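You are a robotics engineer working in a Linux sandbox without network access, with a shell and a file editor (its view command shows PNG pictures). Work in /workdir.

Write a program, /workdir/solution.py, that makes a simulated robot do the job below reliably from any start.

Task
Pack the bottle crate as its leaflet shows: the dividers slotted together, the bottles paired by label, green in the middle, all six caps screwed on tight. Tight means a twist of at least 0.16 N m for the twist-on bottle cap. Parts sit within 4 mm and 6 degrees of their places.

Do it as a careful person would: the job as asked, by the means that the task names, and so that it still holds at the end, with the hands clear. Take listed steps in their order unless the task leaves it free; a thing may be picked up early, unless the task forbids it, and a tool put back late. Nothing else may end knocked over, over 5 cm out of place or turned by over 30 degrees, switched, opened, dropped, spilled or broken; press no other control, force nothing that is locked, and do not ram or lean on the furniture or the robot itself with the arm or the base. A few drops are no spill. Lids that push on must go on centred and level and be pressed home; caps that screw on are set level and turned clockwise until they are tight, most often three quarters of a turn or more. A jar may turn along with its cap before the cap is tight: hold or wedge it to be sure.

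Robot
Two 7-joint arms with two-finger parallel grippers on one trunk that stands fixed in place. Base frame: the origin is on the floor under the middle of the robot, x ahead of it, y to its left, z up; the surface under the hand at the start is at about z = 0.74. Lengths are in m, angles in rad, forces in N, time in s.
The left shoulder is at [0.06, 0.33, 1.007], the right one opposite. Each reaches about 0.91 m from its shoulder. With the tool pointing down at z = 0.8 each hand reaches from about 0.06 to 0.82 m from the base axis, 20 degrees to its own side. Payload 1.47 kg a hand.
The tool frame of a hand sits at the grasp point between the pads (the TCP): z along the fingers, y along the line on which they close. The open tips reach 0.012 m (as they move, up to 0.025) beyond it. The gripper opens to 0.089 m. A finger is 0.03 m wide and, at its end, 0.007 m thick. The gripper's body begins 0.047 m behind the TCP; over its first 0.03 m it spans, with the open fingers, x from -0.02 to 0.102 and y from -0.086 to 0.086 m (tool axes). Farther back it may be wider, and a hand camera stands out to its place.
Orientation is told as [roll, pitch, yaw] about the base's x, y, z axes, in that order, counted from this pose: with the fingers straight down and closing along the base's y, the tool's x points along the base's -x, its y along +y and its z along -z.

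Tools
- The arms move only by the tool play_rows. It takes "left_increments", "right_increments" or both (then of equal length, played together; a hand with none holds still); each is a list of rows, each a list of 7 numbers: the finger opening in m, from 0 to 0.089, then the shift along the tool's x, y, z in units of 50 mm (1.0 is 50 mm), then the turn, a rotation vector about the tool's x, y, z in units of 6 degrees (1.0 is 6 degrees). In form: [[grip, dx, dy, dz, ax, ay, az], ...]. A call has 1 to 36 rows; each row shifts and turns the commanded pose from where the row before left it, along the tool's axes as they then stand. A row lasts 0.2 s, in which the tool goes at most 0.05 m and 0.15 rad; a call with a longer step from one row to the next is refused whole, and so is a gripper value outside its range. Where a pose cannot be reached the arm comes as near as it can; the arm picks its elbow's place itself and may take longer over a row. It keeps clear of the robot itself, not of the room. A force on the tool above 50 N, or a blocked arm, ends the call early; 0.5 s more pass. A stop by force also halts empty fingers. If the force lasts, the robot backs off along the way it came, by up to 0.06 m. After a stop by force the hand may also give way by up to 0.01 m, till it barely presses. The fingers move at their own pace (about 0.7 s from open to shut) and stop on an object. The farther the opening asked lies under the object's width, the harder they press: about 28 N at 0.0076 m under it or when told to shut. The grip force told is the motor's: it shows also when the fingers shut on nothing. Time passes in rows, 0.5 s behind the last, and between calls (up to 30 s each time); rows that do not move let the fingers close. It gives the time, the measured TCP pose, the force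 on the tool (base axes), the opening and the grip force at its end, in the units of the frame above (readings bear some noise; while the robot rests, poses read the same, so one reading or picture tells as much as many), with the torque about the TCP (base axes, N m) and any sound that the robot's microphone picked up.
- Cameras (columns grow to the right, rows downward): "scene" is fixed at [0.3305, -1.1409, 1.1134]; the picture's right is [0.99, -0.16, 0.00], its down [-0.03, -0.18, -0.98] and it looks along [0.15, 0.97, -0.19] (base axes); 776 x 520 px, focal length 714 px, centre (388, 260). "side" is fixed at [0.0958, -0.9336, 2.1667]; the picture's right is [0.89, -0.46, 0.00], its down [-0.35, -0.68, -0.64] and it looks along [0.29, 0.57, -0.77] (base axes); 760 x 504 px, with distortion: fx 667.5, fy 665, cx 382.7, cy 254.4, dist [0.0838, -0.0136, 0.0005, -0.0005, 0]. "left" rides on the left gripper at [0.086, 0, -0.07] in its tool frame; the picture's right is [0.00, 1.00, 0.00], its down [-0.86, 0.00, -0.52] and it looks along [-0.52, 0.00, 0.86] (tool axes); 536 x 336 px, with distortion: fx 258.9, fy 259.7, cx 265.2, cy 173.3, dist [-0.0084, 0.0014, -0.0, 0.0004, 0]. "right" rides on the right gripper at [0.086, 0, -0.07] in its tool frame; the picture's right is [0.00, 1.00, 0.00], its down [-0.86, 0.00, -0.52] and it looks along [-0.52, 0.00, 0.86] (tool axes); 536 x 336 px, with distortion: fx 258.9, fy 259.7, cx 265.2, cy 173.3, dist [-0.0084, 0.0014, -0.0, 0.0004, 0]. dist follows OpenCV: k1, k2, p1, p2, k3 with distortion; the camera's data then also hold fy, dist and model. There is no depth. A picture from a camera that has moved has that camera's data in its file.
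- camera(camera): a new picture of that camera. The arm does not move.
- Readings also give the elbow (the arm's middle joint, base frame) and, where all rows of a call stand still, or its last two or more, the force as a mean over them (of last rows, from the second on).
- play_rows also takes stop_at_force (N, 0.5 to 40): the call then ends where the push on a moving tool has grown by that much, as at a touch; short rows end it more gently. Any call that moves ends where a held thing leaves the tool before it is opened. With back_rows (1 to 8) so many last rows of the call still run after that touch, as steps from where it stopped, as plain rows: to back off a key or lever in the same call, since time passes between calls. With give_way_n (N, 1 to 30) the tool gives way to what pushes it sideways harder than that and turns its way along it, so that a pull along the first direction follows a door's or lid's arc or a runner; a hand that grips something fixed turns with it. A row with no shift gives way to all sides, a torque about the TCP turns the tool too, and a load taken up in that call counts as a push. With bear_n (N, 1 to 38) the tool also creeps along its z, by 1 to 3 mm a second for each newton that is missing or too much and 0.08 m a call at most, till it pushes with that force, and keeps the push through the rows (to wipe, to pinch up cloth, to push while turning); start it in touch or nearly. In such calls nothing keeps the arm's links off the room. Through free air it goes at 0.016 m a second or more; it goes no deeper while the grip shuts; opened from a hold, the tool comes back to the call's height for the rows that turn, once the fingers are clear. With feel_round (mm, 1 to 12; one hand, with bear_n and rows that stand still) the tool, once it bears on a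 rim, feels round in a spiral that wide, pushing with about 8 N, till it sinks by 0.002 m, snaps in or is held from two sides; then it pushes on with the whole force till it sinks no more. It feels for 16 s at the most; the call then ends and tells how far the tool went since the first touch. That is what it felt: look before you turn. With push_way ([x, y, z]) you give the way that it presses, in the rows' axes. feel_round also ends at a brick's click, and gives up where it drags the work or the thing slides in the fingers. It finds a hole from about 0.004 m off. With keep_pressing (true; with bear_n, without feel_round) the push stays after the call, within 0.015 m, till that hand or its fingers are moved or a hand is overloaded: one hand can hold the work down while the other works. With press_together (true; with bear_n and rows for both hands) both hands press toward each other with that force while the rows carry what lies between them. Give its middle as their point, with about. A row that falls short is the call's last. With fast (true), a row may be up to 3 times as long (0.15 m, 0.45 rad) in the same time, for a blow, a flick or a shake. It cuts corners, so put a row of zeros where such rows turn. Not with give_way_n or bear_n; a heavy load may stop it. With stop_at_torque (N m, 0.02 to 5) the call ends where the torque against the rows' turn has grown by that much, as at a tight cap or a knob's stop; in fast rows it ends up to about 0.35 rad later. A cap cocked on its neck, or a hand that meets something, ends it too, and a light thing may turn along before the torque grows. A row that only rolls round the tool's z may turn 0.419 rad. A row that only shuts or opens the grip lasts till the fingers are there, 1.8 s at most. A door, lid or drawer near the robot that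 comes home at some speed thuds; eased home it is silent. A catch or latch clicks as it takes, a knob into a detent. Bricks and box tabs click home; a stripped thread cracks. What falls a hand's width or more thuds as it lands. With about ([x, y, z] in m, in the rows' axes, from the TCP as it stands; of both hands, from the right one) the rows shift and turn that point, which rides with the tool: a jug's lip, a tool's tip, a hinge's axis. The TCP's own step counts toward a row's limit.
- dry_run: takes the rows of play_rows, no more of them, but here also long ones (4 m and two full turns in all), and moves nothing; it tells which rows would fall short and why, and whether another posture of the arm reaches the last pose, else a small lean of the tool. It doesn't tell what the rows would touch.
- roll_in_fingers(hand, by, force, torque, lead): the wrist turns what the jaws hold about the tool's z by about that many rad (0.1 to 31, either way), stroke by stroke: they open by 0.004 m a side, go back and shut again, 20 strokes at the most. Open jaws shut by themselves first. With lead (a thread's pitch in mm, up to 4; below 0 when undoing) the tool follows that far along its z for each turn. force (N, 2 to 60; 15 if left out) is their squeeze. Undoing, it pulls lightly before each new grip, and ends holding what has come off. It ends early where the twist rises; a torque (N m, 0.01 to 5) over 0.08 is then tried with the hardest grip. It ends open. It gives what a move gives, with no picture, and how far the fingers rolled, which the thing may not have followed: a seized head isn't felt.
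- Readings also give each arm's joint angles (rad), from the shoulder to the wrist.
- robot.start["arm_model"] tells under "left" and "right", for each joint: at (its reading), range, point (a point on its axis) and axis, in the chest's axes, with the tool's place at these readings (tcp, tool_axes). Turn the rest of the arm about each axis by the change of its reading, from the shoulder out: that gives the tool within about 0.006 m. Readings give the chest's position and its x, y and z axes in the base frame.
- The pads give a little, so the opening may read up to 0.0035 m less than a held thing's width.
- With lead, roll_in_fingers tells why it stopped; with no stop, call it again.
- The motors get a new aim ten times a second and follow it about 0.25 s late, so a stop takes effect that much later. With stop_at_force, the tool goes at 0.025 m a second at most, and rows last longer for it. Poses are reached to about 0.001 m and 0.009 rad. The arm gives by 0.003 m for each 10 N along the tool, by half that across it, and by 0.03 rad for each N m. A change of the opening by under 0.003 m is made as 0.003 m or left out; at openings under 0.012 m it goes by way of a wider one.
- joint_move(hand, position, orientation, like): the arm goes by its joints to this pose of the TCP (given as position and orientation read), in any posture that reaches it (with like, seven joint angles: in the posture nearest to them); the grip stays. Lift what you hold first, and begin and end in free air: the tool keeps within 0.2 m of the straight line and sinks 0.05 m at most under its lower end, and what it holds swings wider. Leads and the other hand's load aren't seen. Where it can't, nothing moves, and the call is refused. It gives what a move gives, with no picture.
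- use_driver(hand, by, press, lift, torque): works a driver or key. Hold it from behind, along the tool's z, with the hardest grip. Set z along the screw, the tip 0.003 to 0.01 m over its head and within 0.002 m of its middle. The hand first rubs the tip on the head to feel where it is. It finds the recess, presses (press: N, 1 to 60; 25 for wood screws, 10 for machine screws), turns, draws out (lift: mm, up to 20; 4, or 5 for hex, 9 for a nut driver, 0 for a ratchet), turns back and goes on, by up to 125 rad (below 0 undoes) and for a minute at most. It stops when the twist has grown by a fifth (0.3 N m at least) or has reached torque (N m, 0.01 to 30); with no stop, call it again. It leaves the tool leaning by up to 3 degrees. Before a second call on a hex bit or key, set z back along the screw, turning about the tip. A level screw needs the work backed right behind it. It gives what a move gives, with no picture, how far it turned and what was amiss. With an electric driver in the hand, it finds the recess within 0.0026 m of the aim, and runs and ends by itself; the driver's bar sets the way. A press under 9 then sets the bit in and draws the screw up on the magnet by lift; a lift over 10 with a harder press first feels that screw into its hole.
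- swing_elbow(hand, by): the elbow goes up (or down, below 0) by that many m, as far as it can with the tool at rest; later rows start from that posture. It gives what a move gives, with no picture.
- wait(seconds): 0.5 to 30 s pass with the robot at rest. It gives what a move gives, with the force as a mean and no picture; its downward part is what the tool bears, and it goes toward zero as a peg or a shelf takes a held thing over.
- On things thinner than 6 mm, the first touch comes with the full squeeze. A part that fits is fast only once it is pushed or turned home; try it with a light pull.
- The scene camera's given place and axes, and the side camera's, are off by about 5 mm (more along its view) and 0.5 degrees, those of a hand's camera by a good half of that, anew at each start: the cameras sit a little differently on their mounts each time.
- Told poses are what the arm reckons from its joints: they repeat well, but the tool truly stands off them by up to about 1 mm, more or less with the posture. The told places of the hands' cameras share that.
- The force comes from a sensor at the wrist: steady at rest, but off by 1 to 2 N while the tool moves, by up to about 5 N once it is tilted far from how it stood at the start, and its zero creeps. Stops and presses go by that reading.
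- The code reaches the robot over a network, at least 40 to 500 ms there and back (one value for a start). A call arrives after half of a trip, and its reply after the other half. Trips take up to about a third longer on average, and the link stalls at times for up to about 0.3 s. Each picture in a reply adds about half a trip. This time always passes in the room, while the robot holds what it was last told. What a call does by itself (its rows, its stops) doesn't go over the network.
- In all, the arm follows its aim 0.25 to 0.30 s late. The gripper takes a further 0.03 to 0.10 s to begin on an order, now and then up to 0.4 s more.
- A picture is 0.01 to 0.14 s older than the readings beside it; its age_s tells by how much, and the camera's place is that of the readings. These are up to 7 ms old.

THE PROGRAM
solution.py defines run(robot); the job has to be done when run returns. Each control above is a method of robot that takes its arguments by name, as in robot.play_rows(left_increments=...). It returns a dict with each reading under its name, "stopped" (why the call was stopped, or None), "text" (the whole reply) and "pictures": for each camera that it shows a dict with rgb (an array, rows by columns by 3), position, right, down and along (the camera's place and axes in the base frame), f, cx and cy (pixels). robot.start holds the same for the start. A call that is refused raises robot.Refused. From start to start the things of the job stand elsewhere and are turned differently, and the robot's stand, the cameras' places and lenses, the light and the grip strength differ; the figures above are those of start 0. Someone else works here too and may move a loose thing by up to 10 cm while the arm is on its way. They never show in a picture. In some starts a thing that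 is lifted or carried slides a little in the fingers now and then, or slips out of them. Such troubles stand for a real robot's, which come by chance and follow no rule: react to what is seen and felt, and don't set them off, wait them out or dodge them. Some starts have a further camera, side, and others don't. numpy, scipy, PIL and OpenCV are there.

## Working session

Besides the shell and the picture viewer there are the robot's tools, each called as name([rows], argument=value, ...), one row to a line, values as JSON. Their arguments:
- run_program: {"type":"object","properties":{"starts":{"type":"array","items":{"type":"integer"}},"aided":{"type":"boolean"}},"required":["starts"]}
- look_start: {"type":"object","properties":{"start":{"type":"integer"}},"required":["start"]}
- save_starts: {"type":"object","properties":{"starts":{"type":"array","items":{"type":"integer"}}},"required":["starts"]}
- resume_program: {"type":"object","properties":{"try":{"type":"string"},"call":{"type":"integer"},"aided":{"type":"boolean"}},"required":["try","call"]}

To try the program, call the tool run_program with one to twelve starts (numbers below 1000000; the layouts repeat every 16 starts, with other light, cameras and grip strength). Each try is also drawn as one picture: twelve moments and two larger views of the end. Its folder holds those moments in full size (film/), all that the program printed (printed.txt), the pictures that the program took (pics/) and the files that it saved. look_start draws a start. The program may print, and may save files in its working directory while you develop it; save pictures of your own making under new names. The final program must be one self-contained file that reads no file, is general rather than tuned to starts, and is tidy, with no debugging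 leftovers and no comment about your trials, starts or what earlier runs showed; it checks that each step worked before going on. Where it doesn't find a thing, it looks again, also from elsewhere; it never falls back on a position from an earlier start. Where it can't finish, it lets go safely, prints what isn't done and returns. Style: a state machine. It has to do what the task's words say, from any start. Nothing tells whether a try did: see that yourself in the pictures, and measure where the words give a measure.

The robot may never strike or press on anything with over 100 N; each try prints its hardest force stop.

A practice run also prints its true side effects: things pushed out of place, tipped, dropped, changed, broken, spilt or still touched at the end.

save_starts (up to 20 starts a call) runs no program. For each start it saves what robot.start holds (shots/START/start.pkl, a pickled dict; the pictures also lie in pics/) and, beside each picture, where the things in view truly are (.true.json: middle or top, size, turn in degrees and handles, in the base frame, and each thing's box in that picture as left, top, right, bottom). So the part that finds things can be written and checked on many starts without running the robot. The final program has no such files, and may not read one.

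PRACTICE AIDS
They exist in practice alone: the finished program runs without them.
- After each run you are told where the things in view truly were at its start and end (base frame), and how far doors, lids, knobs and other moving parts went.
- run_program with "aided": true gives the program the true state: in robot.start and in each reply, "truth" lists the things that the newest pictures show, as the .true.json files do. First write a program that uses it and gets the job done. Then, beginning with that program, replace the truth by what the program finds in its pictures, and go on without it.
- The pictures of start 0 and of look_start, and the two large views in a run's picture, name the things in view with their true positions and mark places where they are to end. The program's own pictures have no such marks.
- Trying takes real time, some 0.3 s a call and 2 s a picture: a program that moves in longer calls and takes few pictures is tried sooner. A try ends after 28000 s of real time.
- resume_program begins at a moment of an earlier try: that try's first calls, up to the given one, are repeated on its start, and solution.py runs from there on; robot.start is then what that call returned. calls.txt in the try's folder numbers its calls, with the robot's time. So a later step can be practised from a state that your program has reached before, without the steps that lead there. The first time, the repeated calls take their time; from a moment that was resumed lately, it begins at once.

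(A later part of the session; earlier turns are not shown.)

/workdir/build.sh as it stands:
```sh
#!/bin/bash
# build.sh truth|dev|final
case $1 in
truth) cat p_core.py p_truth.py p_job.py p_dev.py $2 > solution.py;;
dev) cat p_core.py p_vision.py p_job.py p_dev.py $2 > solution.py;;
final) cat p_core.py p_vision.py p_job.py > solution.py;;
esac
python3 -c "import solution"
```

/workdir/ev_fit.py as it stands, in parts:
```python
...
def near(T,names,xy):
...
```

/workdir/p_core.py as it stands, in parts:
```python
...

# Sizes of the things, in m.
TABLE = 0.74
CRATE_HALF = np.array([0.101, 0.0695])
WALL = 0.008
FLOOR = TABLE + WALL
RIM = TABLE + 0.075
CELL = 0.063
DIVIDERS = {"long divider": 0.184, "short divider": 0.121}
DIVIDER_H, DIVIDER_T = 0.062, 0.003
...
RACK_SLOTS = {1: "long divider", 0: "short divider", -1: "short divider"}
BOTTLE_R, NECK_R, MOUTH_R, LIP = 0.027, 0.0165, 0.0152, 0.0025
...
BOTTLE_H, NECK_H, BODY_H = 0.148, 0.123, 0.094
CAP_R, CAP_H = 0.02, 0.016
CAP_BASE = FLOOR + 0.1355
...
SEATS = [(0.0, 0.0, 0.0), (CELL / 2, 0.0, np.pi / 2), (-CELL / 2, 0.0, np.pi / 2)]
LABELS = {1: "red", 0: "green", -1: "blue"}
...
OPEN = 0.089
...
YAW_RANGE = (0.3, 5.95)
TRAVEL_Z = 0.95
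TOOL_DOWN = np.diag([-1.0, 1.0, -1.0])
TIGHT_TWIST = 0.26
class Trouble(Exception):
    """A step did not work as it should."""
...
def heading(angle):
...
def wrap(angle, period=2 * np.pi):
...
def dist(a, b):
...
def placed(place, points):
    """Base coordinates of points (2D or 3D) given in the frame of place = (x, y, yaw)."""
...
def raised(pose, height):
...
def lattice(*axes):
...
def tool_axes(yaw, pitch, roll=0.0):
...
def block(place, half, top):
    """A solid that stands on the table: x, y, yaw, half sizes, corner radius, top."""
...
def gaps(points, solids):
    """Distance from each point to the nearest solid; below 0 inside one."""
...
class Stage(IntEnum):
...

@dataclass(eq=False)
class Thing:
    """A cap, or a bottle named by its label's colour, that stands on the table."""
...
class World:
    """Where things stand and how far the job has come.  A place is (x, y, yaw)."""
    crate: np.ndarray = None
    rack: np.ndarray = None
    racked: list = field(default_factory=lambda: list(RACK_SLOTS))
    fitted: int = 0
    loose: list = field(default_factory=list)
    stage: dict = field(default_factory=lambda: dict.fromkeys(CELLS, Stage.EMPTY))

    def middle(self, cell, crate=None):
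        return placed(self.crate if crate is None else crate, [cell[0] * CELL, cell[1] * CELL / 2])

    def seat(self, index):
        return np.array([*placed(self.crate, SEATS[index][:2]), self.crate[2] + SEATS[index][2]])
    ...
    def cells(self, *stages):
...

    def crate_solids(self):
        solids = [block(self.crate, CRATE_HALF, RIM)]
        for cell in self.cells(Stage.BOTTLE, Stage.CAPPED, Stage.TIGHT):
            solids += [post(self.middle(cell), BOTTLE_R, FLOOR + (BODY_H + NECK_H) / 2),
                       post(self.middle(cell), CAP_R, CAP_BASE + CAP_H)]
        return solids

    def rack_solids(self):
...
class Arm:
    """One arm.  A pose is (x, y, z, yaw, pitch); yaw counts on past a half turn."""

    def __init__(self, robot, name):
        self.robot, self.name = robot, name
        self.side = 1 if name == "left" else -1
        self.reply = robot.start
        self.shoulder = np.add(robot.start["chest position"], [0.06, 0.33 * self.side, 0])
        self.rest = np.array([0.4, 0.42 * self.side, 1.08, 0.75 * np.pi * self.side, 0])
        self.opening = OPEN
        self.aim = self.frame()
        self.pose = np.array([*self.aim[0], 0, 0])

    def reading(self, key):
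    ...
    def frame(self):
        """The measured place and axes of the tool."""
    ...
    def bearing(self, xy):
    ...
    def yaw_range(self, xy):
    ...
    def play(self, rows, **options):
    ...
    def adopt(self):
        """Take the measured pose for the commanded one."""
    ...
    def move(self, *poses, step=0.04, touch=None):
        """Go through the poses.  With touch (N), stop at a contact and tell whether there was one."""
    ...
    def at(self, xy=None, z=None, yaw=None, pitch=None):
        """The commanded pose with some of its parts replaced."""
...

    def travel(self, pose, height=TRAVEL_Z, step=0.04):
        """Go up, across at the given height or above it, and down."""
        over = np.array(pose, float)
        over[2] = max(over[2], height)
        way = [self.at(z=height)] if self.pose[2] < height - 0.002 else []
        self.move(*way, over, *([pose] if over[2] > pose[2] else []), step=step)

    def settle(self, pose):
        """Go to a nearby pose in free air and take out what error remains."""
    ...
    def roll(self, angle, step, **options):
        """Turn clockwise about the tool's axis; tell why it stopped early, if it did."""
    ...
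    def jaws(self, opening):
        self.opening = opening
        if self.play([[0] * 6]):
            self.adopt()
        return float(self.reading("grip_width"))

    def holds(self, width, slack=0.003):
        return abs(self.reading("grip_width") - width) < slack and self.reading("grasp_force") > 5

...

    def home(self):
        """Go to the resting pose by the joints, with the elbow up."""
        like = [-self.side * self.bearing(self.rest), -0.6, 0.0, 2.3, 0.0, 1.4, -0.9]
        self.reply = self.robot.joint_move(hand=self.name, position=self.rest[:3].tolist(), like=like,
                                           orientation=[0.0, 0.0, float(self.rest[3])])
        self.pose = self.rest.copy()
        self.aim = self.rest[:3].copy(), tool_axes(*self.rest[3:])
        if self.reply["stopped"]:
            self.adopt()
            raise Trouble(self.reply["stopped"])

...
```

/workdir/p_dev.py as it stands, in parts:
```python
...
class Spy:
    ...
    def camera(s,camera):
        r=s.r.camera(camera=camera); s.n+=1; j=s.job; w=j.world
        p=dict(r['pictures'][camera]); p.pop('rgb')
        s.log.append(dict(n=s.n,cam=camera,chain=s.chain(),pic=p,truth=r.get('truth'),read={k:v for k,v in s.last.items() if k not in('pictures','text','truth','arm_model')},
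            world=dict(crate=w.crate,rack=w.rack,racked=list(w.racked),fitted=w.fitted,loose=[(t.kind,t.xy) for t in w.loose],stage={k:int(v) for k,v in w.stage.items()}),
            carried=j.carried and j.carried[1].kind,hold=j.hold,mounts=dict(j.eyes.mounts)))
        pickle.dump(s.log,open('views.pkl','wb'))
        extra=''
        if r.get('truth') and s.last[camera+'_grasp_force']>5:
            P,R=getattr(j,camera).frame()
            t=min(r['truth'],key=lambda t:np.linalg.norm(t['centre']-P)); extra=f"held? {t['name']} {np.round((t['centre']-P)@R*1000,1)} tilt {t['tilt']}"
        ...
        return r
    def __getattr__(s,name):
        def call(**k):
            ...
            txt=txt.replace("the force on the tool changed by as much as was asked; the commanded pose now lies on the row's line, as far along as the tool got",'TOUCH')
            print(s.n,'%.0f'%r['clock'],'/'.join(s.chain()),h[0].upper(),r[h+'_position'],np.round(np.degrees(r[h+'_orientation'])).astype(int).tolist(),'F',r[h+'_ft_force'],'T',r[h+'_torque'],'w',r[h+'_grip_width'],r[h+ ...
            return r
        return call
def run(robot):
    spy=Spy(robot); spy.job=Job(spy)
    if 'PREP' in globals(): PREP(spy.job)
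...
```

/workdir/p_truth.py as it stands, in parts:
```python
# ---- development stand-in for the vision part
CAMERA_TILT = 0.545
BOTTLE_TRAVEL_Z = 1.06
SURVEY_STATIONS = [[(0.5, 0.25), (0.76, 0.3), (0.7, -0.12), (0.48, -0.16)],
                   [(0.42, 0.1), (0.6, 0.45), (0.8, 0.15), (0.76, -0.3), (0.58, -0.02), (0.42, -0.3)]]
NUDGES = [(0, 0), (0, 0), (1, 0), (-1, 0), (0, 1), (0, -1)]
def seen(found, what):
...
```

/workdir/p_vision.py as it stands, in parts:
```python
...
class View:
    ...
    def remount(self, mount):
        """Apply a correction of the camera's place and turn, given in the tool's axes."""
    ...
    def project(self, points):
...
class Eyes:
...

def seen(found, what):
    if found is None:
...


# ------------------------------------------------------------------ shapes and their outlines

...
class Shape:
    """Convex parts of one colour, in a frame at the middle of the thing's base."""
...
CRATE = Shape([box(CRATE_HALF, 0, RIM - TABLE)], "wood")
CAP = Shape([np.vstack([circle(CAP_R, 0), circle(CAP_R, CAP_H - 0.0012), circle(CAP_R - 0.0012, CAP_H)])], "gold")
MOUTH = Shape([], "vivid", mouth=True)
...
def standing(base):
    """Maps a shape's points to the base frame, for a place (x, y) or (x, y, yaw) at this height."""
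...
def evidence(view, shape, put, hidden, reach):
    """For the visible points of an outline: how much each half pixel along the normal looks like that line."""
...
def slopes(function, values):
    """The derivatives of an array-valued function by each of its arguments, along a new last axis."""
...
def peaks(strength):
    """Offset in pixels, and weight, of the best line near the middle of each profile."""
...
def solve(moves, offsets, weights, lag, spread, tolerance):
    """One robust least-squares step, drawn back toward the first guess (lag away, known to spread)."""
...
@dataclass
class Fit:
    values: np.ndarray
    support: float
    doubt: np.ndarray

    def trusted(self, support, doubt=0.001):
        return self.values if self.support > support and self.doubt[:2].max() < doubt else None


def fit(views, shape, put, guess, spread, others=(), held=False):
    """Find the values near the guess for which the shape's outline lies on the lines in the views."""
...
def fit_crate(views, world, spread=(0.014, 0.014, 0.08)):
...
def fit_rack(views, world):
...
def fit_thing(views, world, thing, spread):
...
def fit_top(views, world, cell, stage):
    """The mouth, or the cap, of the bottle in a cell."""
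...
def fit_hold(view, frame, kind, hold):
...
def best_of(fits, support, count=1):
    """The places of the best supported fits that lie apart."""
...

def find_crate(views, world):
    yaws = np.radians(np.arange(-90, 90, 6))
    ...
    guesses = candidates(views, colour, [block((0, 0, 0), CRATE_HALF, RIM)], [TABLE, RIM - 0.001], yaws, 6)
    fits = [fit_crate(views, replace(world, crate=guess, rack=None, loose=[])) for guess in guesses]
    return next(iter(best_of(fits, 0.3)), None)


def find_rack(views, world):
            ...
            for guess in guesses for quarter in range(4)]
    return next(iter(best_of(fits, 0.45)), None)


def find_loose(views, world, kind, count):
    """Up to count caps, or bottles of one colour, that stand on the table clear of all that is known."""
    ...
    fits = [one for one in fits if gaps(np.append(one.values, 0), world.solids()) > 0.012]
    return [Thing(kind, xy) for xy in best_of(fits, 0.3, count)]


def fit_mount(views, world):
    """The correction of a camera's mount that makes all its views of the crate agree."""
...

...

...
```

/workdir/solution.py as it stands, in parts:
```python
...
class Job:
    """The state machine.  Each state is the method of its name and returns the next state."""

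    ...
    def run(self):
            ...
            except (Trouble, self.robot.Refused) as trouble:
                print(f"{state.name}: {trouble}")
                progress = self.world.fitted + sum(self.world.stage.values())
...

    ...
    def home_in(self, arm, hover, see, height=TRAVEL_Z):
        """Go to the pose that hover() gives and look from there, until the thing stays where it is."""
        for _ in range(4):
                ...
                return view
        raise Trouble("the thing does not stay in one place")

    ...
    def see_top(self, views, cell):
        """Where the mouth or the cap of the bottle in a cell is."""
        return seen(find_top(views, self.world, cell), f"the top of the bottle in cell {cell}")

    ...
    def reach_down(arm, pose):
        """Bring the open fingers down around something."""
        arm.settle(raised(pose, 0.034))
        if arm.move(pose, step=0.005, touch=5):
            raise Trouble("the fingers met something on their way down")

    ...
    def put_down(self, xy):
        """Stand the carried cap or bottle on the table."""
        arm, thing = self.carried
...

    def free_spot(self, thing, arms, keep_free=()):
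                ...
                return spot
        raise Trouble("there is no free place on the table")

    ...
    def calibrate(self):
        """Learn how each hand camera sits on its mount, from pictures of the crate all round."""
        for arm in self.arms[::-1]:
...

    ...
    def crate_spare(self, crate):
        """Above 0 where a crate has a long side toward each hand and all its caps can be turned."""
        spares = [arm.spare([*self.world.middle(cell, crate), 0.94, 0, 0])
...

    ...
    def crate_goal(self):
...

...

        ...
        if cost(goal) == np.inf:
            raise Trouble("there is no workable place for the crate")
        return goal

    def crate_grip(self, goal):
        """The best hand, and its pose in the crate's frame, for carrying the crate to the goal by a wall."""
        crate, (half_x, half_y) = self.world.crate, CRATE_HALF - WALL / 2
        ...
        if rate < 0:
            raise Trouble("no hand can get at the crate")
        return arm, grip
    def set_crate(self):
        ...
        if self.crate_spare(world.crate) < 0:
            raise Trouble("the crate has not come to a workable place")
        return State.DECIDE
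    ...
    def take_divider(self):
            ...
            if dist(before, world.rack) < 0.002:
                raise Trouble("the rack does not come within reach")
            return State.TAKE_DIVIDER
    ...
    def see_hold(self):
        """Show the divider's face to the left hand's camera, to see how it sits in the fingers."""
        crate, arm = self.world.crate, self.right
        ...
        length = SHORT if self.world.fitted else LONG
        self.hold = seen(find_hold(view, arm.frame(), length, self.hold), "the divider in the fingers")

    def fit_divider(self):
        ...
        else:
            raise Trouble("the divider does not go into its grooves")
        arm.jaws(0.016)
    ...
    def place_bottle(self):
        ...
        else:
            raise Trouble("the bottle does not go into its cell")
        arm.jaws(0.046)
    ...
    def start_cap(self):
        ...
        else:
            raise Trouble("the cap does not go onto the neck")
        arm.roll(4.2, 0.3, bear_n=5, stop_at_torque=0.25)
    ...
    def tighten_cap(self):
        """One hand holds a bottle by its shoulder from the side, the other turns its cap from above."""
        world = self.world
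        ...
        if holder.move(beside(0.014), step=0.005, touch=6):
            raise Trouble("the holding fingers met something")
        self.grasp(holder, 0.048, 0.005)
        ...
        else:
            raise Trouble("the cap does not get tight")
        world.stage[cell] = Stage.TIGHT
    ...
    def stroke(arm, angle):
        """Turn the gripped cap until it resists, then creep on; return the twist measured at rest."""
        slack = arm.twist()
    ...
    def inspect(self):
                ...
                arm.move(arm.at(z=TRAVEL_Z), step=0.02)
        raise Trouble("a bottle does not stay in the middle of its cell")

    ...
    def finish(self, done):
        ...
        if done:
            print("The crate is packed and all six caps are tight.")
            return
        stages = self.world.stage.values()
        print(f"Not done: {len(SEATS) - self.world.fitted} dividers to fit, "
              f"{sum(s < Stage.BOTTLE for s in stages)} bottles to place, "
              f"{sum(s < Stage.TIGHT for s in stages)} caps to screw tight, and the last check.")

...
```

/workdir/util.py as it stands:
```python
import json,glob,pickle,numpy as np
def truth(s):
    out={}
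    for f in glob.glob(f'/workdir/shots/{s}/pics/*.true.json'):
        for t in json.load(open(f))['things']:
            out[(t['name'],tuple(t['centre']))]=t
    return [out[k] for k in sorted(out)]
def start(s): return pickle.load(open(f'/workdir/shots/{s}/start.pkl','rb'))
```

```bash
cd /workdir && python3 - <<'E'
s=open('p_core.py').read()
s=s.replace('''TRAVEL_Z = 0.95
''','''CAMERA_TILT = 0.545
REST_POSTURE = [-0.2, 0.1, 0.0, 1.65, 0.0, 1.45, -0.9]
SIDE_POSTURE = [-0.4, 0.3, 0.0, 2.0, 1.3, 1.8, -2.4]
TRAVEL_Z = 0.95
''')
s=s.replace('''    rack: np.ndarray = None
''','''    rack: np.ndarray = None
    extent: np.ndarray = None
''')
s=s.replace('''    """Where things stand and how far the job has come.  A place is (x, y, yaw)."""''','''    """Where things stand and how far the job has come.

    A place is (x, y, yaw).  The extent is the hull of where things first stood, so it lies on the table.
    """''')
s=s.replace('''    def crate_solids(self):''','''    def next_cell(self):
        return min(CELLS, key=self.stage.get)

    def needs(self, cell):
        """The loose things that a cell still lacks, in their order."""
        return [LABELS[cell[0]], "cap"][self.stage[cell]:]

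    def progress(self):
        return self.fitted + sum(self.stage.values())

    def crate_solids(self):''')
s=s.replace('''    """One arm.  A pose is (x, y, z, yaw, pitch); yaw counts on past a half turn."""
''','''    """One arm, with the kind of thing that it carries and its hold on that.

    A pose is (x, y, z, yaw, pitch); yaw counts on past a half turn.  A hold is the pose that the
    tool has while the thing stands upright at the origin, with yaw and y left out: (x, z, pitch).
    """
''')
s=s.replace("np.array([0.4, 0.42 * self.side, 1.08,","np.array([0.55, 0.42 * self.side, 1.08,")
s=s.replace('''        self.opening = OPEN
        self.aim = self.frame()
''','''        self.opening = OPEN
        self.load = self.hold = None
        self.aim = self.frame()
''')
s=s.replace('''    def travel(self, pose, height=TRAVEL_Z, step=0.04):
        """Go up, across at the given height or above it, and down."""
        over''','''    def travel(self, pose, step=0.04):
        """Go up, across with the hand and its load above the bottles, and down."""
        height = max(TRAVEL_Z, TRAVEL_Z - 0.035 + self.hold[1] if self.load else TRAVEL_Z + 0.06 * (self.pose[4] > 1.2))
        over''')
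a=s.index("    def home(self):")
s=s[:a]+'''    def lean(self, pitch):
        """That pitch, unless a bottle has to be kept upright."""
        return self.hold[2] if self.load in LABELS.values() else pitch

    def strained(self):
        """Whether the upper arm has wound far round, or the wrist has flipped."""
        angles = self.reading("joint angles")
        return abs(angles[2]) > 1.3 or angles[5] < 0

    def swing(self, pose, posture):
        """Go to a pose by the joints."""
        self.reply = self.robot.joint_move(hand=self.name, position=[float(v) for v in pose[:3]], like=posture,
                                           orientation=[0.0, float(pose[4]), float(pose[3])])
        self.pose = np.array(pose, float)
        self.adopt()
        if self.reply["stopped"]:
            raise Trouble(self.reply["stopped"])

    def park(self):
        """Get out of the other hand's way and, if empty, into an easy posture."""
        if np.linalg.norm(self.pose[:3] - self.rest[:3]) > 0.01:
            self.travel([*self.rest[:3], np.clip(self.pose[3], *self.yaw_range(self.rest)), self.lean(0)])
            if not self.load:
                self.swing(self.rest, REST_POSTURE)
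'''
open('p_core.py','w').write(s)
E
cat > p_job.py <<'E'


# ------------------------------------------------------------------ grips

def hold_at(height, pad, pitch):
    """The hold in which a point of the pads (x and z in the tool) lies on the thing's axis at this height."""
    x, _, z = [0, 0, height] - tool_axes(0, pitch) @ [pad[0], 0, pad[1]]
    return np.array([x, z, pitch])


CRATE_GRIP_Z = RIM - 0.005
DIVIDER_HOLDS = {"long divider": np.array([0, DIVIDER_H + 0.002, 0]),
                 "short divider": np.array([0.028, DIVIDER_H + 0.002, 0])}
CAP_HOLDS = [hold_at(0.004 + 0.004 * abs(pitch), (-0.016 * pitch, 0.023), pitch) for pitch in (0, -0.2, -0.38, 0.6)]
NECK_HOLDS = [hold_at(NECK_H + 0.001 + 0.003 * np.tan(pitch) ** 2 + 0.01 / np.cos(pitch), (0, 0.014), pitch)
              for pitch in np.radians(np.arange(20, 61, 5))]
WIDTHS = {"crate": WALL, "cap": 2 * CAP_R, "shoulder": 0.047,
          **dict.fromkeys(DIVIDERS, DIVIDER_T), **dict.fromkeys(LABELS.values(), 2 * NECK_R)}
NUDGES = np.array([(0, 0), (0, 0), (1, 0), (-1, 0), (0, 1), (0, -1), (2, 0), (-2, 0)])


def grip_pose(xy, base, yaw, hold):
    """The pose with that hold on a thing that stands at xy, on the height base."""
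    return np.array([*(xy[:2] + hold[0] * heading(yaw)), base + hold[1], yaw, hold[2]])


def best_grip(arm, kind, xy, base, hold, solids):
    """The roomiest pose with that hold on a cap or bottle from which it can be lifted, or None."""
    if kind == "cap":
        yaws, lift = np.linspace(*arm.yaw_range(xy), 32), 0.04
    else:
        yaws, lift = arm.bearing(xy) + arm.side * np.pi + np.linspace(-0.6, 0.6, 5), 0.17
    poses = [grip_pose(xy, base, yaw, hold) for yaw in yaws]
    rates = [arm.rate(pose, WIDTHS[kind] + 0.014, solids) if arm.spare(raised(pose, lift)) > 0.003 else -1
             for pose in poses]
    return poses[int(np.argmax(rates))] if max(rates) > 0 else None


def best_hold(arm, kind, spots, solids):
    """The most upright hold that serves at all these spots (xy, base), or None."""
    for hold in CAP_HOLDS if kind == "cap" else NECK_HOLDS:
        if all(best_grip(arm, kind, *spot, hold, solids) is not None for spot in spots):
            return hold
    return None


def has(arm, kind):
    """Whether the fingers press on something as wide as this kind of thing."""
    return abs(arm.reading("grip_width") - WIDTHS[kind]) < 0.0014 + 0.07 * WIDTHS[kind] and arm.reading("grasp_force") > 5


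def still_has(arm, kind):
    if not has(arm, kind):
        raise Trouble(f"the {name_of(kind)} has left the fingers")


def grasp(arm, kind):
    width = arm.jaws(0)
    if not has(arm, kind):
        arm.jaws(min(max(width, WIDTHS[kind]) + 0.014, OPEN))
        raise Trouble(f"the fingers closed to {width:.4f} m, which is no {name_of(kind)}")


def reach_down(arm, pose):
    """Bring the open fingers down around something."""
    arm.settle(raised(pose, 0.034))
    if arm.move(pose, step=0.005, touch=5):
        raise Trouble("the fingers met something on their way down")


def lift(arm, kind, hold):
    """Raise a gripped thing gently, and make sure that it has come along."""
    arm.load, arm.hold = kind, hold
    arm.move(raised(arm.pose, 0.015), step=0.003)
    still_has(arm, kind)


def let_go(arm, kind):
    """Open the fingers a little and draw them up off the thing."""
    arm.jaws(WIDTHS[kind] + 0.013)
    arm.load = None
    arm.adopt()
    arm.move(raised(arm.pose, 0.04), step=0.02)


def leave_side(arm):
    arm.jaws(0.054)
    arm.move(arm.at(arm.pose[:2] + 0.1 * heading(arm.pose[3])), step=0.015)


# ------------------------------------------------------------------ the job

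SURVEYS = [[(0.55, 0.36), (0.8, 0.33), (0.62, 0.1), (0.52, -0.02), (0.74, -0.12), (0.56, -0.28)],
           [(0.42, 0.15), (0.5, 0.5), (0.84, 0.45), (0.8, 0.12), (0.62, -0.05), (0.76, -0.32), (0.44, -0.35), (0.44, -0.1)]]


class State(Enum):
    START = auto()
    SURVEY = auto()
    DECIDE = auto()
    SET_CRATE = auto()
    TAKE_DIVIDER = auto()
    FIT_DIVIDER = auto()
    TAKE_BOTTLE = auto()
    PLACE_BOTTLE = auto()
    TAKE_CAP = auto()
    START_CAP = auto()
    TIGHTEN_CAP = auto()
    INSPECT = auto()
    PUT_DOWN = auto()
    RECOVER = auto()
    DONE = auto()
    GIVE_UP = auto()


class Job:
    """The state machine.  Each state is the method of its name and returns the next state."""

    def __init__(self, robot):
        self.robot = robot
        self.left, self.right = Arm(robot, "left"), Arm(robot, "right")
        self.arms = (self.left, self.right)
        self.eyes = Eyes(robot)
        self.world = World()
        self.troubles = Counter()

    def run(self):
        state = State.START
        while state not in (State.DONE, State.GIVE_UP):
            try:
                state = getattr(self, state.name.lower())()
            except (Trouble, self.robot.Refused) as trouble:
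                print(f"{state.name}: {trouble}")
                self.troubles[self.world.progress()] += 1
                state = State.RECOVER if self.troubles[self.world.progress()] < 7 else State.GIVE_UP
        self.finish(state is State.DONE)

    # -------------------------------------------------------------- looking

    def use(self, arm):
        """Clear the other hand away, ease this one's posture, and return it."""
        self.arms[arm is self.left].park()
        if arm.strained() and not arm.load:
            arm.park()
        return arm

    def look_down(self, arm, xy, z, turn=0.0):
        """A picture down on xy, with the tool at height z."""
        yaw = arm.bearing(xy) + arm.side * np.pi + turn
        arm.opening = arm.opening if arm.load else OPEN
        arm.travel([*(xy[:2] + 0.07 * heading(yaw)), z, yaw, arm.lean(CAMERA_TILT)])
        return self.eyes.view(arm)

    def home_in(self, arm, hover, see):
        """Go to the pose that hover() gives and look from there, until the thing stays where it is."""
        for _ in range(4):
            pose = hover()
            arm.travel(pose)
            see(self.eyes.view(arm))
            if dist(pose, hover()) < 0.012:
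                return
        raise Trouble("the thing does not stay in one place")

    def see_crate(self, *views):
        self.world.crate = fit_crate(views, self.world).require(0.62, "crate")

    def see_rack(self, *views):
        self.world.rack = fit_rack(views, self.world).require(0.6, "rack")

    def see_thing(self, view, thing, spread):
        thing.xy = fit_thing([view], self.world, thing, spread).require(0.35, name_of(thing.kind))

    def see_top(self, views, cell):
        """Where the mouth or the cap of the bottle in a cell is."""
        return fit_top(views, self.world, cell, self.world.stage[cell]).require(0.38, f"bottle's top in cell {cell}")

    def calibrate(self, survey):
        """Learn how each hand camera sits on its mount, from pictures of the crate all round."""
        for arm in self.arms[::-1]:
            if arm.name in self.eyes.mounts:
                continue
            crate = find_crate(survey[self.left] + survey[self.right], World(), 0.3)
            if crate is None:
                return
            views = [self.look_down(self.use(arm), crate, 0.97, turn) for turn in (-1.0, 1.0)]
            for turn in (0.4, np.pi / 2, np.pi, 1.5 * np.pi)[::-arm.side]:
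                arm.move([*crate[:2], TRAVEL_Z, arm.bearing(crate) + arm.side * turn, 0])
                views.append(self.eyes.view(arm))
            self.eyes.mounts[arm.name] = fit_mount(views + survey[arm], crate)

    def take_stock(self, views):
        """Find everything in the views.  Return what is missing; if nothing is, update the world."""
        old = self.world
        world = replace(old, crate=None, rack=None, loose=[], stage=dict(old.stage))
        world.crate = find_crate(views, world, 0.62)
        if world.crate is None or len(self.eyes.mounts) < len(self.arms):
            return ["crate"]
        yaw = old.crate[2] if old.progress() else 0
        world.crate[2] = yaw + wrap(world.crate[2] - yaw, np.pi)
        world.rack = find_rack(views, world)
        if world.rack is None and world.racked:
            return ["rack"]
        world.rack = old.rack if world.rack is None else world.rack
        wanted = Counter(kind for cell in CELLS for kind in world.needs(cell))
        for kind in sorted(wanted, key=lambda k: k == "cap"):
            world.loose += find_loose(views, world, kind, wanted[kind])
        missing = list((wanted - Counter([t.kind for t in world.loose] + [a.load for a in self.arms])).elements())
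        cell = world.next_cell()
        if missing and missing == world.needs(cell)[:1] and fit_top(views, world, cell, world.stage[cell] + 1).support > 0.4:
            world.stage[cell] = Stage(world.stage[cell] + 1)
        elif missing:
            return missing
        if world.extent is None:
            world.extent = cv2.convexHull(np.float32([solid[:2] for solid in world.solids()]))[:, 0]
        self.world = world
        return []

    # -------------------------------------------------------------- finding out what to do

    def start(self):
        for arm in self.arms:
            arm.swing(arm.rest, REST_POSTURE)
        return State.SURVEY

    def survey(self):
        """Look the table over from above, and from more places if something is missing."""
        survey = {arm: [] for arm in self.arms}
        for stations in SURVEYS:
            for x, y in stations:
                arm = self.use(self.left if y > 0 else self.right)
                survey[arm].append(self.look_down(arm, np.array([x, y]), 1.1))
            self.calibrate(survey)
            missing = self.take_stock(survey[self.left] + survey[self.right])
            if not missing:
                return State.DECIDE
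        raise Trouble(f"not found: {', '.join(map(name_of, missing))}")

    def decide(self):
        world = self.world
        if self.right.load in DIVIDERS and self.troubles[world.progress()] % 2:
            return State.FIT_DIVIDER
        if self.left.load or self.right.load:
            return State.PUT_DOWN
        if max(world.stage.values()) == Stage.EMPTY and self.crate_spare(world.crate) < 0:
            return State.SET_CRATE
        if world.fitted < len(SEATS):
            return State.TAKE_DIVIDER
        return {Stage.EMPTY: State.TAKE_BOTTLE, Stage.BOTTLE: State.TAKE_CAP,
                Stage.CAPPED: State.TIGHTEN_CAP, Stage.TIGHT: State.INSPECT}[world.stage[world.next_cell()]]

    # -------------------------------------------------------------- loose things

    def take(self, arm, thing, *onward):
        """Pick a cap or a bottle up from the table, with a hold that also serves at the onward spots."""
        solids = self.world.solids(but=thing)
        hold = best_hold(arm, thing.kind, [(thing.xy, TABLE), *onward], solids)

        def grip():
            pose = None if hold is None else best_grip(arm, thing.kind, thing.xy, TABLE, hold, solids)
            if pose is None:
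                raise Trouble(f"the {arm.name} hand cannot get at the {name_of(thing.kind)}")
            return pose

        self.use(arm).opening = 0.07
        self.home_in(arm, lambda: raised(grip(), 0.16 if thing.kind == "cap" else 0.07),
                     lambda view: self.see_thing(view, thing, 0.014))
        arm.opening = 0.054
        if thing.kind == "cap":
            arm.move(arm.at(grip(), yaw=grip()[3]), raised(grip(), 0.04), step=0.03)
            self.see_thing(self.eyes.view(arm), thing, 0.006)
        reach_down(arm, grip_pose(thing.xy, TABLE, arm.pose[3], hold))
        grasp(arm, thing.kind)
        self.world.loose.remove(thing)
        lift(arm, thing.kind, hold)

    def free_spot(self, arm, kind, hold, near, solids):
        """A roomy place where the arm can stand the thing, and where the hand that packs it can take it."""
        extent = self.world.extent
        packer, easy = (self.right, CAP_HOLDS[0]) if kind == "cap" else (self.left, NECK_HOLDS[-2])
        spots = lattice(*(np.arange(low, high, 0.01) for low, high in zip(extent.min(0), extent.max(0))))
        spots = spots[[cv2.pointPolygonTest(extent, tuple(spot), False) > 0
                       and all(dist(spot, a.shoulder) < 0.68 and a.side * spot[1] > -0.17 for a in (arm, packer))
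                       for spot in spots]]
        room = gaps(np.c_[spots, np.zeros(len(spots))], solids)
        for index in np.argsort(0.04 * np.linalg.norm(spots - near[:2], axis=1) - np.minimum(room, 0.06))[:200]:
            if room[index] > BOTTLE_R + 0.005 and all(best_grip(a, kind, spots[index], TABLE, h, solids) is not None
                                                      for a, h in ((arm, hold), (packer, easy))):
                return spots[index]
        raise Trouble("there is no free place on the table")

    def stand(self, arm, xy):
        """Stand the carried cap or bottle on the table."""
        thing = Thing(arm.load, xy)
        pose = best_grip(arm, thing.kind, xy, TABLE, arm.hold, self.world.solids())
        arm.travel(raised(pose, 0.03), step=0.03)
        if not arm.move(raised(pose, -0.008), step=0.004, touch=4) or arm.pose[2] > pose[2] + 0.012:
            raise Trouble(f"the {name_of(thing.kind)} has not come down on the table")
        self.world.loose.append(thing)
        let_go(arm, thing.kind)

    def shift(self, thing, keep_free=()):
        """Move a loose thing to a free place, with whichever hand gets at it more easily."""
        solids = self.world.solids(but=thing)
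        options = [(arm, best_hold(arm, thing.kind, [(thing.xy, TABLE)], solids))
                   for arm in self.arms[::-1 if thing.kind == "cap" else 1]]
        arm, hold = min(options, key=lambda option: np.inf if option[1] is None else abs(option[1][2]))
        if hold is None:
            raise Trouble(f"no hand can get at the {name_of(thing.kind)}")
        spot = self.free_spot(arm, thing.kind, hold, thing.xy, solids + list(keep_free))
        self.take(arm, thing)
        self.stand(arm, spot)

    def put_down(self):
        """Return what a hand still carries to the table, or to the rack."""
        for arm in self.arms:
            if arm.load in DIVIDERS:
                world, slot = self.world, list(RACK_SLOTS)[self.world.fitted]
                self.stand_divider(lambda: world.slot(slot), self.see_rack)
                world.racked.insert(0, slot)
            elif arm.load:
                self.stand(self.use(arm), self.free_spot(arm, arm.load, arm.hold, arm.pose, self.world.solids()))
        return State.DECIDE

    # -------------------------------------------------------------- the crate

    def crate_spare(self, crate):
        """Above 0 where a crate has a long side toward each hand and all its caps can be turned."""
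        spares = [arm.spare([*self.world.middle(cell, crate), 0.94, 0, 0])
                  for cell in CELLS for arm in self.arms if arm is self.right or cell[1] < 0]
        return min(*spares, 0.05 * (0.45 - abs(crate[2])), crate[0] - 0.42)

    def in_the_way(self, crate):
        solid = [block(crate, CRATE_HALF, RIM)]
        return [thing for thing in self.world.loose
                if gaps(np.array([*thing.xy, 0]), solid) < (0.058 if thing.kind == "cap" else 0.045)]

    def crate_goal(self):
        """The workable place for the crate that disturbs least and keeps it on the table."""
        world = self.world
        front = world.extent[:, 0].min() - CAP_R

        def cost(crate):
            points = placed(crate, CRATE_FLOOR)
            if self.crate_spare(crate) < 0.005 or gaps(points, world.rack_solids()).min() < 0.012:
                return np.inf
            overhang = max(front - points[:, 0].min(), 0)
            return len(self.in_the_way(crate)) + 60 * overhang + 2 * dist(crate, world.crate) + abs(crate[2])

        goal = min(lattice(np.arange(0.45, 0.6, 0.01), np.arange(-0.12, 0.121, 0.015), [-0.3, -0.15, 0, 0.15, 0.3]),
                   key=cost)
        if cost(goal) == np.inf:
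            raise Trouble("there is no workable place for the crate")
        return goal

    def crate_grip(self, goal, others):
        """The best hand, and its pose in the crate's frame, for carrying the crate to the goal by a wall."""
        crate, (half_x, half_y) = self.world.crate, CRATE_HALF - WALL / 2
        walls = [((0, sign * half_y), 0, 0) for sign in (-1, 1)]
        walls += [((sign * half_x, y), np.pi / 2, 0.5) for sign in (-1, 1) for y in (-0.028, 0.028)]
        options = []
        for arm in self.arms:
            for point, direction, penalty in walls:
                ends = [placed(place, point) for place in (crate, goal)]
                for yaw in np.array(arm.yaws(ends[0], crate[2] + direction, np.pi)) - crate[2]:
                    low, high = arm.yaw_range(ends[1])
                    for pitch in (0, -0.35, 0.35) if low < goal[2] + yaw < high else ():
                        poses = [np.array([*xy, CRATE_GRIP_Z, place[2] + yaw, pitch])
                                 for xy, place in zip(ends, (crate, goal))]
                        rate = min(arm.rate(pose, 0.04, others) for pose in poses)
                        spare = min(arm.spare(raised(pose, 0.1)) for pose in poses)
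                        options.append((rate + min(spare, 0.02) - penalty - 0.2 * abs(pitch), arm, (point, yaw, pitch)))
        rate, arm, grip = max(options, key=lambda option: option[0])
        if rate < 0:
            raise Trouble("no hand can get at the crate")
        return arm, grip

    def set_crate(self):
        world = self.world
        goal = self.crate_goal()
        for thing in self.in_the_way(goal):
            self.shift(thing, [block(goal, CRATE_HALF + 0.025, RIM)])
        others = world.rack_solids() + [thing.solid() for thing in world.loose]
        arm, (point, yaw, pitch) = self.crate_grip(goal, others)

        def grip(crate, height=0.0):
            return np.array([*placed(crate, point), CRATE_GRIP_Z + height, crate[2] + yaw, pitch])

        self.use(arm).opening = OPEN
        self.home_in(arm, lambda: grip(world.crate, 0.15), self.see_crate)
        arm.opening = 0.04
        reach_down(arm, grip(world.crate))
        grasp(arm, "crate")
        path = np.linspace(world.crate, goal, 9)
        swept = np.vstack([placed(place, CRATE_FLOOR) for place in path])
        height = max([TABLE + CAP_H] + [s[-1] for s in others if gaps(swept, [s]).min() < 0.012]) - TABLE + 0.014
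        arm.move(grip(world.crate, 0.015), step=0.003)
        still_has(arm, "crate")
        arm.move(*(grip(place, height) for place in path), grip(goal, 0.03), step=0.02)
        still_has(arm, "crate")
        arm.move(grip(goal, -0.002), step=0.005, touch=6)
        world.crate = goal
        let_go(arm, "crate")
        self.see_crate(self.look_down(arm, goal, TRAVEL_Z))
        if self.crate_spare(world.crate) < 0:
            raise Trouble("the crate has not come to a workable place")
        return State.DECIDE

    # -------------------------------------------------------------- dividers

    def divider_grip(self, place, hold):
        arm, others = self.right, [thing.solid() for thing in self.world.loose]
        return max((grip_pose(place, FLOOR, yaw, hold) for yaw in arm.yaws(place, place[2], np.pi)),
                   key=lambda pose: arm.rate(pose, 0.03, others))

    def grip_racked(self, slot, hold):
        arm, pose = self.right, self.divider_grip(self.world.slot(slot), hold)
        arm.opening = 0.028
        arm.travel(raised(pose, 0.06))
        reach_down(arm, pose)
        grasp(arm, RACK_SLOTS[slot])

    def draw_rack_near(self, distance):
        """Slide the rack toward the right shoulder by its nearest divider."""
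        world, arm = self.world, self.right
        before, way = world.rack, heading(world.rack[2])
        way *= -np.sign(way @ heading(arm.bearing(world.rack)))
        self.grip_racked(min(world.racked, key=lambda s: dist(world.slot(s), arm.shoulder)), DIVIDER_HOLDS["long divider"])
        start = arm.pose.copy()
        arm.move(arm.at(start[:2] + distance * way), step=0.004, touch=12)
        world.rack = before + [*(arm.pose - start)[:2], 0]
        let_go(arm, "long divider")
        self.see_rack(self.look_down(arm, world.rack, TRAVEL_Z))
        if dist(before, world.rack) < 0.002:
            raise Trouble("the rack does not come within reach")

    def take_divider(self):
        world, arm = self.world, self.use(self.right)
        slot = world.racked[0]
        hold = DIVIDER_HOLDS[RACK_SLOTS[slot]]
        self.see_rack(self.look_down(arm, world.rack, TRAVEL_Z))
        while (spare := arm.spare(raised(self.divider_grip(world.slot(slot), hold), 0.035))) < 0:
            self.draw_rack_near(0.006 - spare)
        self.grip_racked(slot, hold)
        world.racked.remove(slot)
        lift(arm, RACK_SLOTS[slot], hold)
        arm.move(raised(arm.pose, 0.018), step=0.009)
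        return State.FIT_DIVIDER

    def see_hold(self):
        """Show the divider's face to the left hand's camera, to see how it sits in the fingers."""
        arm = self.use(self.right)
        arm.travel([0.52, 0, 1.0, arm.yaws((0.52, 0), 0, np.pi)[0], arm.hold[2]])
        still_has(arm, arm.load)
        self.left.opening = OPEN
        self.left.move([0.52, 0.17, 1.015, np.pi / 2, 1.35])
        view = self.eyes.view(self.left)
        self.left.park()
        fits = [fit_hold(view, arm.frame(), arm.load, arm.hold + [0, 0, slant]) for slant in (0, -0.2, 0.2, -0.4, 0.4)]
        arm.hold = max(fits, key=lambda one: one.support).require(0.45, "divider in the fingers")

    def stand_divider(self, place, see):
        """Lower the carried divider into the grooves at place(), and let go once it stands on their floor."""
        arm = self.right
        for nudge in NUDGES[:6]:
            self.see_hold()
            self.home_in(arm, lambda: raised(self.divider_grip(place(), arm.hold), 0.16), see)
            pose = self.divider_grip(place(), arm.hold)
            pose[:2] = placed([*pose[:2], pose[3]], 0.0015 * nudge)
            if arm.spare(raised(pose, 0.035)) < 0:
                raise Trouble("the divider's grooves are out of reach")
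            arm.move(raised(pose, 0.16))
            arm.settle(raised(pose, 0.078))
            touched = arm.move(raised(pose, -0.005), step=0.005, touch=7)
            still_has(arm, arm.load)
            if touched and arm.pose[2] < pose[2] + 0.008:
                let_go(arm, arm.load)
                return
            arm.move(raised(pose, 0.08), step=0.01)
        raise Trouble("the divider does not go into its grooves")

    def divider_seated(self):
        """Press on the next seat with shut fingers: is a divider's top edge there, at its proper height?"""
        arm, world = self.use(self.right), self.world
        pose = self.divider_grip(world.seat(world.fitted), (0.028 if world.fitted else 0, DIVIDER_H + 0.025, 0))
        arm.opening = 0.002
        (arm.move if dist(arm.pose, pose) < 0.01 else arm.travel)(raised(pose, 0.02))
        arm.jaws(0.002)
        touched = arm.move(raised(pose, -0.006), step=0.004, touch=5)
        seated = touched and abs(arm.reading("position")[2] - pose[2]) < 0.003
        arm.move(raised(pose, 0.03))
        return seated

    def fit_divider(self):
        world = self.world
        self.stand_divider(lambda: world.seat(world.fitted), self.see_crate)
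        if not self.divider_seated():
            raise Trouble("the divider is not felt in its grooves")
        world.fitted += 1
        return State.DECIDE

    # -------------------------------------------------------------- bottles

    def take_bottle(self):
        world = self.world
        cell = world.next_cell()
        bottle = min((t for t in world.loose if t.kind == LABELS[cell[0]]), key=lambda t: dist(t.xy, self.left.shoulder))
        self.take(self.left, bottle, (world.middle(cell), FLOOR))
        return State.PLACE_BOTTLE

    def place_bottle(self):
        world, arm = self.world, self.left
        cell = world.next_cell()

        def grip():
            pose = best_grip(arm, arm.load, world.middle(cell), FLOOR, arm.hold, world.solids())
            if pose is None:
                raise Trouble(f"the left hand cannot get at cell {cell}")
            return pose

        for nudge in NUDGES:
            self.home_in(arm, lambda: raised(grip(), 0.165), self.see_crate)
            still_has(arm, arm.load)
            pose = grip_pose(placed([*world.middle(cell), arm.pose[3]], 0.003 * nudge), FLOOR, arm.pose[3], arm.hold)
            arm.settle(raised(pose, 0.16))
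            arm.move(raised(pose, 0.1), step=0.015)
            if arm.move(raised(pose, -0.005), step=0.005, touch=6) and arm.pose[2] < pose[2] + 0.025:
                break
            arm.move(raised(pose, 0.1), step=0.015)
        else:
            raise Trouble("the bottle does not go into its cell")
        let_go(arm, arm.load)
        arm.opening = OPEN
        arm.move(raised(pose, 0.1))
        fit_top([self.eyes.view(arm)], world, cell, Stage.BOTTLE).require(0.38, f"bottle in cell {cell}")
        world.stage[cell] = Stage.BOTTLE
        return State.DECIDE

    # -------------------------------------------------------------- caps

    def take_cap(self):
        world, arm = self.world, self.right
        caps = sorted((t for t in world.loose if t.kind == "cap"), key=lambda t: dist(t.xy, world.crate))
        for cap in caps:
            if best_grip(arm, "cap", cap.xy, TABLE, CAP_HOLDS[0], world.solids(but=cap)) is not None:
                self.take(arm, cap)
                return State.START_CAP
        self.shift(caps[-1])
        return State.DECIDE

    def start_cap(self):
        """Set the cap level on a neck, run it down its thread and try it with a light pull."""
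        world, arm = self.world, self.right
        cell = world.next_cell()
        yaw = arm.yaw_range(world.middle(cell))[1] - 0.3
        for nudge in NUDGES[:6]:
            arm.travel([*world.middle(cell), 0.995, yaw, 0])
            still_has(arm, "cap")
            view = self.eyes.view(arm)
            held = fit_hold(view, arm.frame(), "cap", CAP_HOLDS[0])
            if held.support > 0.5 and np.any(np.abs(held.values - CAP_HOLDS[0]) > (0.003, 0.006, 0.1)):
                arm.hold = held.values
                raise Trouble("the cap has slid in the fingers")
            mouth = placed([*self.see_top([view], cell), yaw], 0.002 * nudge)
            pose = grip_pose(mouth, CAP_BASE, yaw, CAP_HOLDS[0])
            arm.settle(raised(pose, 0.024))
            unloaded = arm.feel("ft_force")
            if arm.move(raised(pose, -0.006), step=0.003, touch=4) and arm.pose[2] < pose[2] + 0.009:
                arm.roll(4.2, 0.3, bear_n=5, stop_at_torque=0.25)
                seated = arm.pose.copy()
                arm.move(raised(seated, 0.006), step=0.003)
                if unloaded - arm.feel("ft_force") > BOTTLE_WEIGHT / 2:
                    break
            arm.move(raised(arm.pose, 0.03), step=0.01)
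        else:
            raise Trouble("the cap does not go onto the neck")
        arm.move(seated, step=0.003)
        let_go(arm, "cap")
        world.stage[cell] = Stage.CAPPED
        return State.DECIDE

    def tighten_cap(self):
        """One hand holds a bottle by its shoulder from the side, the other turns its cap from above."""
        world = self.world
        cell = max(world.cells(Stage.CAPPED), key=lambda c: c[1])
        holder, turner = self.arms[::cell[1]]
        if turner.pose[4] > 1.2 or turner.strained():
            turner.park()
        if holder.pose[4] < 1.2 or holder.strained():
            holder.park()
            holder.swing([0.52, 0.33 * holder.side, 1.05, np.pi / 2 * holder.side, np.pi / 2], SIDE_POSTURE)
        outward = world.crate[2] + cell[1] * np.pi / 2
        away = outward + turner.side * 2 * np.pi
        last, first = np.clip([away - 0.65, away + 0.65], *turner.yaw_range(world.middle(cell)))
        turner.opening = OPEN
        turner.travel([*world.middle(cell), 0.995, first, 0])
        top = self.see_top([self.eyes.view(turner)], cell)

        def beside(distance, height=0.0):
            return grip_pose(top, FLOOR + height, outward, (distance, NECK_H - 0.0015, np.pi / 2))

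        holder.opening = 0.054
        holder.move(beside(0.11, max(holder.pose[2] - beside(0)[2], 0)), beside(0.11))
        holder.settle(beside(0.065))
        if holder.move(beside(0.014), step=0.005, touch=10):
            raise Trouble("the holding fingers met something")
        grasp(holder, "shoulder")
        grip = grip_pose(self.see_top([self.eyes.view(turner)], cell), CAP_BASE + 0.0015, first, CAP_HOLDS[0])
        turner.opening = 0.052
        reach_down(turner, grip)
        for _ in range(10):
            grasp(turner, "cap")
            if self.stroke(turner, first - last) >= TIGHT_TWIST:
                break
            turner.jaws(0.052)
            turner.adopt()
            turner.move(grip)
        else:
            raise Trouble("the cap does not get tight")
        world.stage[cell] = Stage.TIGHT
        let_go(turner, "cap")
        leave_side(holder)
        return State.DECIDE

    @staticmethod
    def stroke(arm, angle):
        """Turn the gripped cap until it resists, then creep on; return the twist measured at rest."""
        slack = arm.feel("torque")
        arm.roll(angle - 0.2, 0.05, stop_at_torque=TIGHT_TWIST + 0.06)
        for _ in range(5):
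            arm.roll(0.04, 0.02)
            twist = arm.feel("torque") - slack
            if twist >= TIGHT_TWIST:
                break
        return twist

    # -------------------------------------------------------------- ending

    def centre(self, cell, top):
        """Lift a capped bottle a little and stand it in the middle of its cell."""
        world, arm = self.world, self.right
        grip = grip_pose(top, CAP_BASE, arm.yaws(top, world.crate[2] + np.pi / 4, np.pi / 2)[0], CAP_HOLDS[0])
        arm.opening = 0.052
        arm.travel(raised(grip, 0.04))
        reach_down(arm, grip)
        grasp(arm, "cap")
        arm.move(raised(grip, 0.006), step=0.004)
        arm.settle(arm.at(world.middle(cell)))
        arm.move(arm.at(z=grip[2] - 0.002), step=0.003, touch=5)
        let_go(arm, "cap")

    def inspect(self):
        """Measure each capped bottle against its cell, and put right those that are off."""
        world, arm = self.world, self.right
        arm.park()
        for limit in (0.0022, 0.003, 0.003, 0.003):
            views = [self.look_down(self.use(arm), placed(world.crate, [0.07 * end, 0]), 1.0, 0.5 * end) for end in (-1, 1)]
            self.see_crate(*views)
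            tops = {cell: self.see_top(views, cell) for cell in CELLS}
            astray = [cell for cell in CELLS if dist(tops[cell], world.middle(cell)) > limit]
            if not astray:
                return State.DONE
            for cell in astray:
                self.centre(cell, tops[cell])
        raise Trouble("a bottle does not stay in the middle of its cell")

    def clear_hands(self):
        """Let go of all that is not being carried, and take both hands up and away."""
        for arm in sorted(self.arms, key=lambda a: a.pose[4]):
            if arm.load and not has(arm, arm.load):
                arm.load = None
            if has(arm, "crate"):
                arm.move(arm.at(z=CRATE_GRIP_Z - 0.002), step=0.005, touch=6)
            if arm.pose[4] > 1.2 and arm.pose[2] < TRAVEL_Z:
                leave_side(arm)
            elif arm.opening == 0 and not arm.load:
                arm.jaws(min(arm.reading("grip_width") + 0.014, OPEN))
            arm.park()

    def recover(self):
        world = self.world
        self.clear_hands()
        if len(world.racked) + world.fitted + (self.right.load in DIVIDERS) < len(SEATS):
            world.fitted += self.divider_seated()
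            world.racked = list(RACK_SLOTS)[world.fitted:]
        return State.SURVEY

    def finish(self, done):
        for step in (self.clear_hands, self.put_down, self.clear_hands):
            try:
                step()
            except (Trouble, self.robot.Refused) as trouble:
                print(f"While clearing the hands: {trouble}")
        if done:
            print("The crate is packed and all six caps are tight.")
            return
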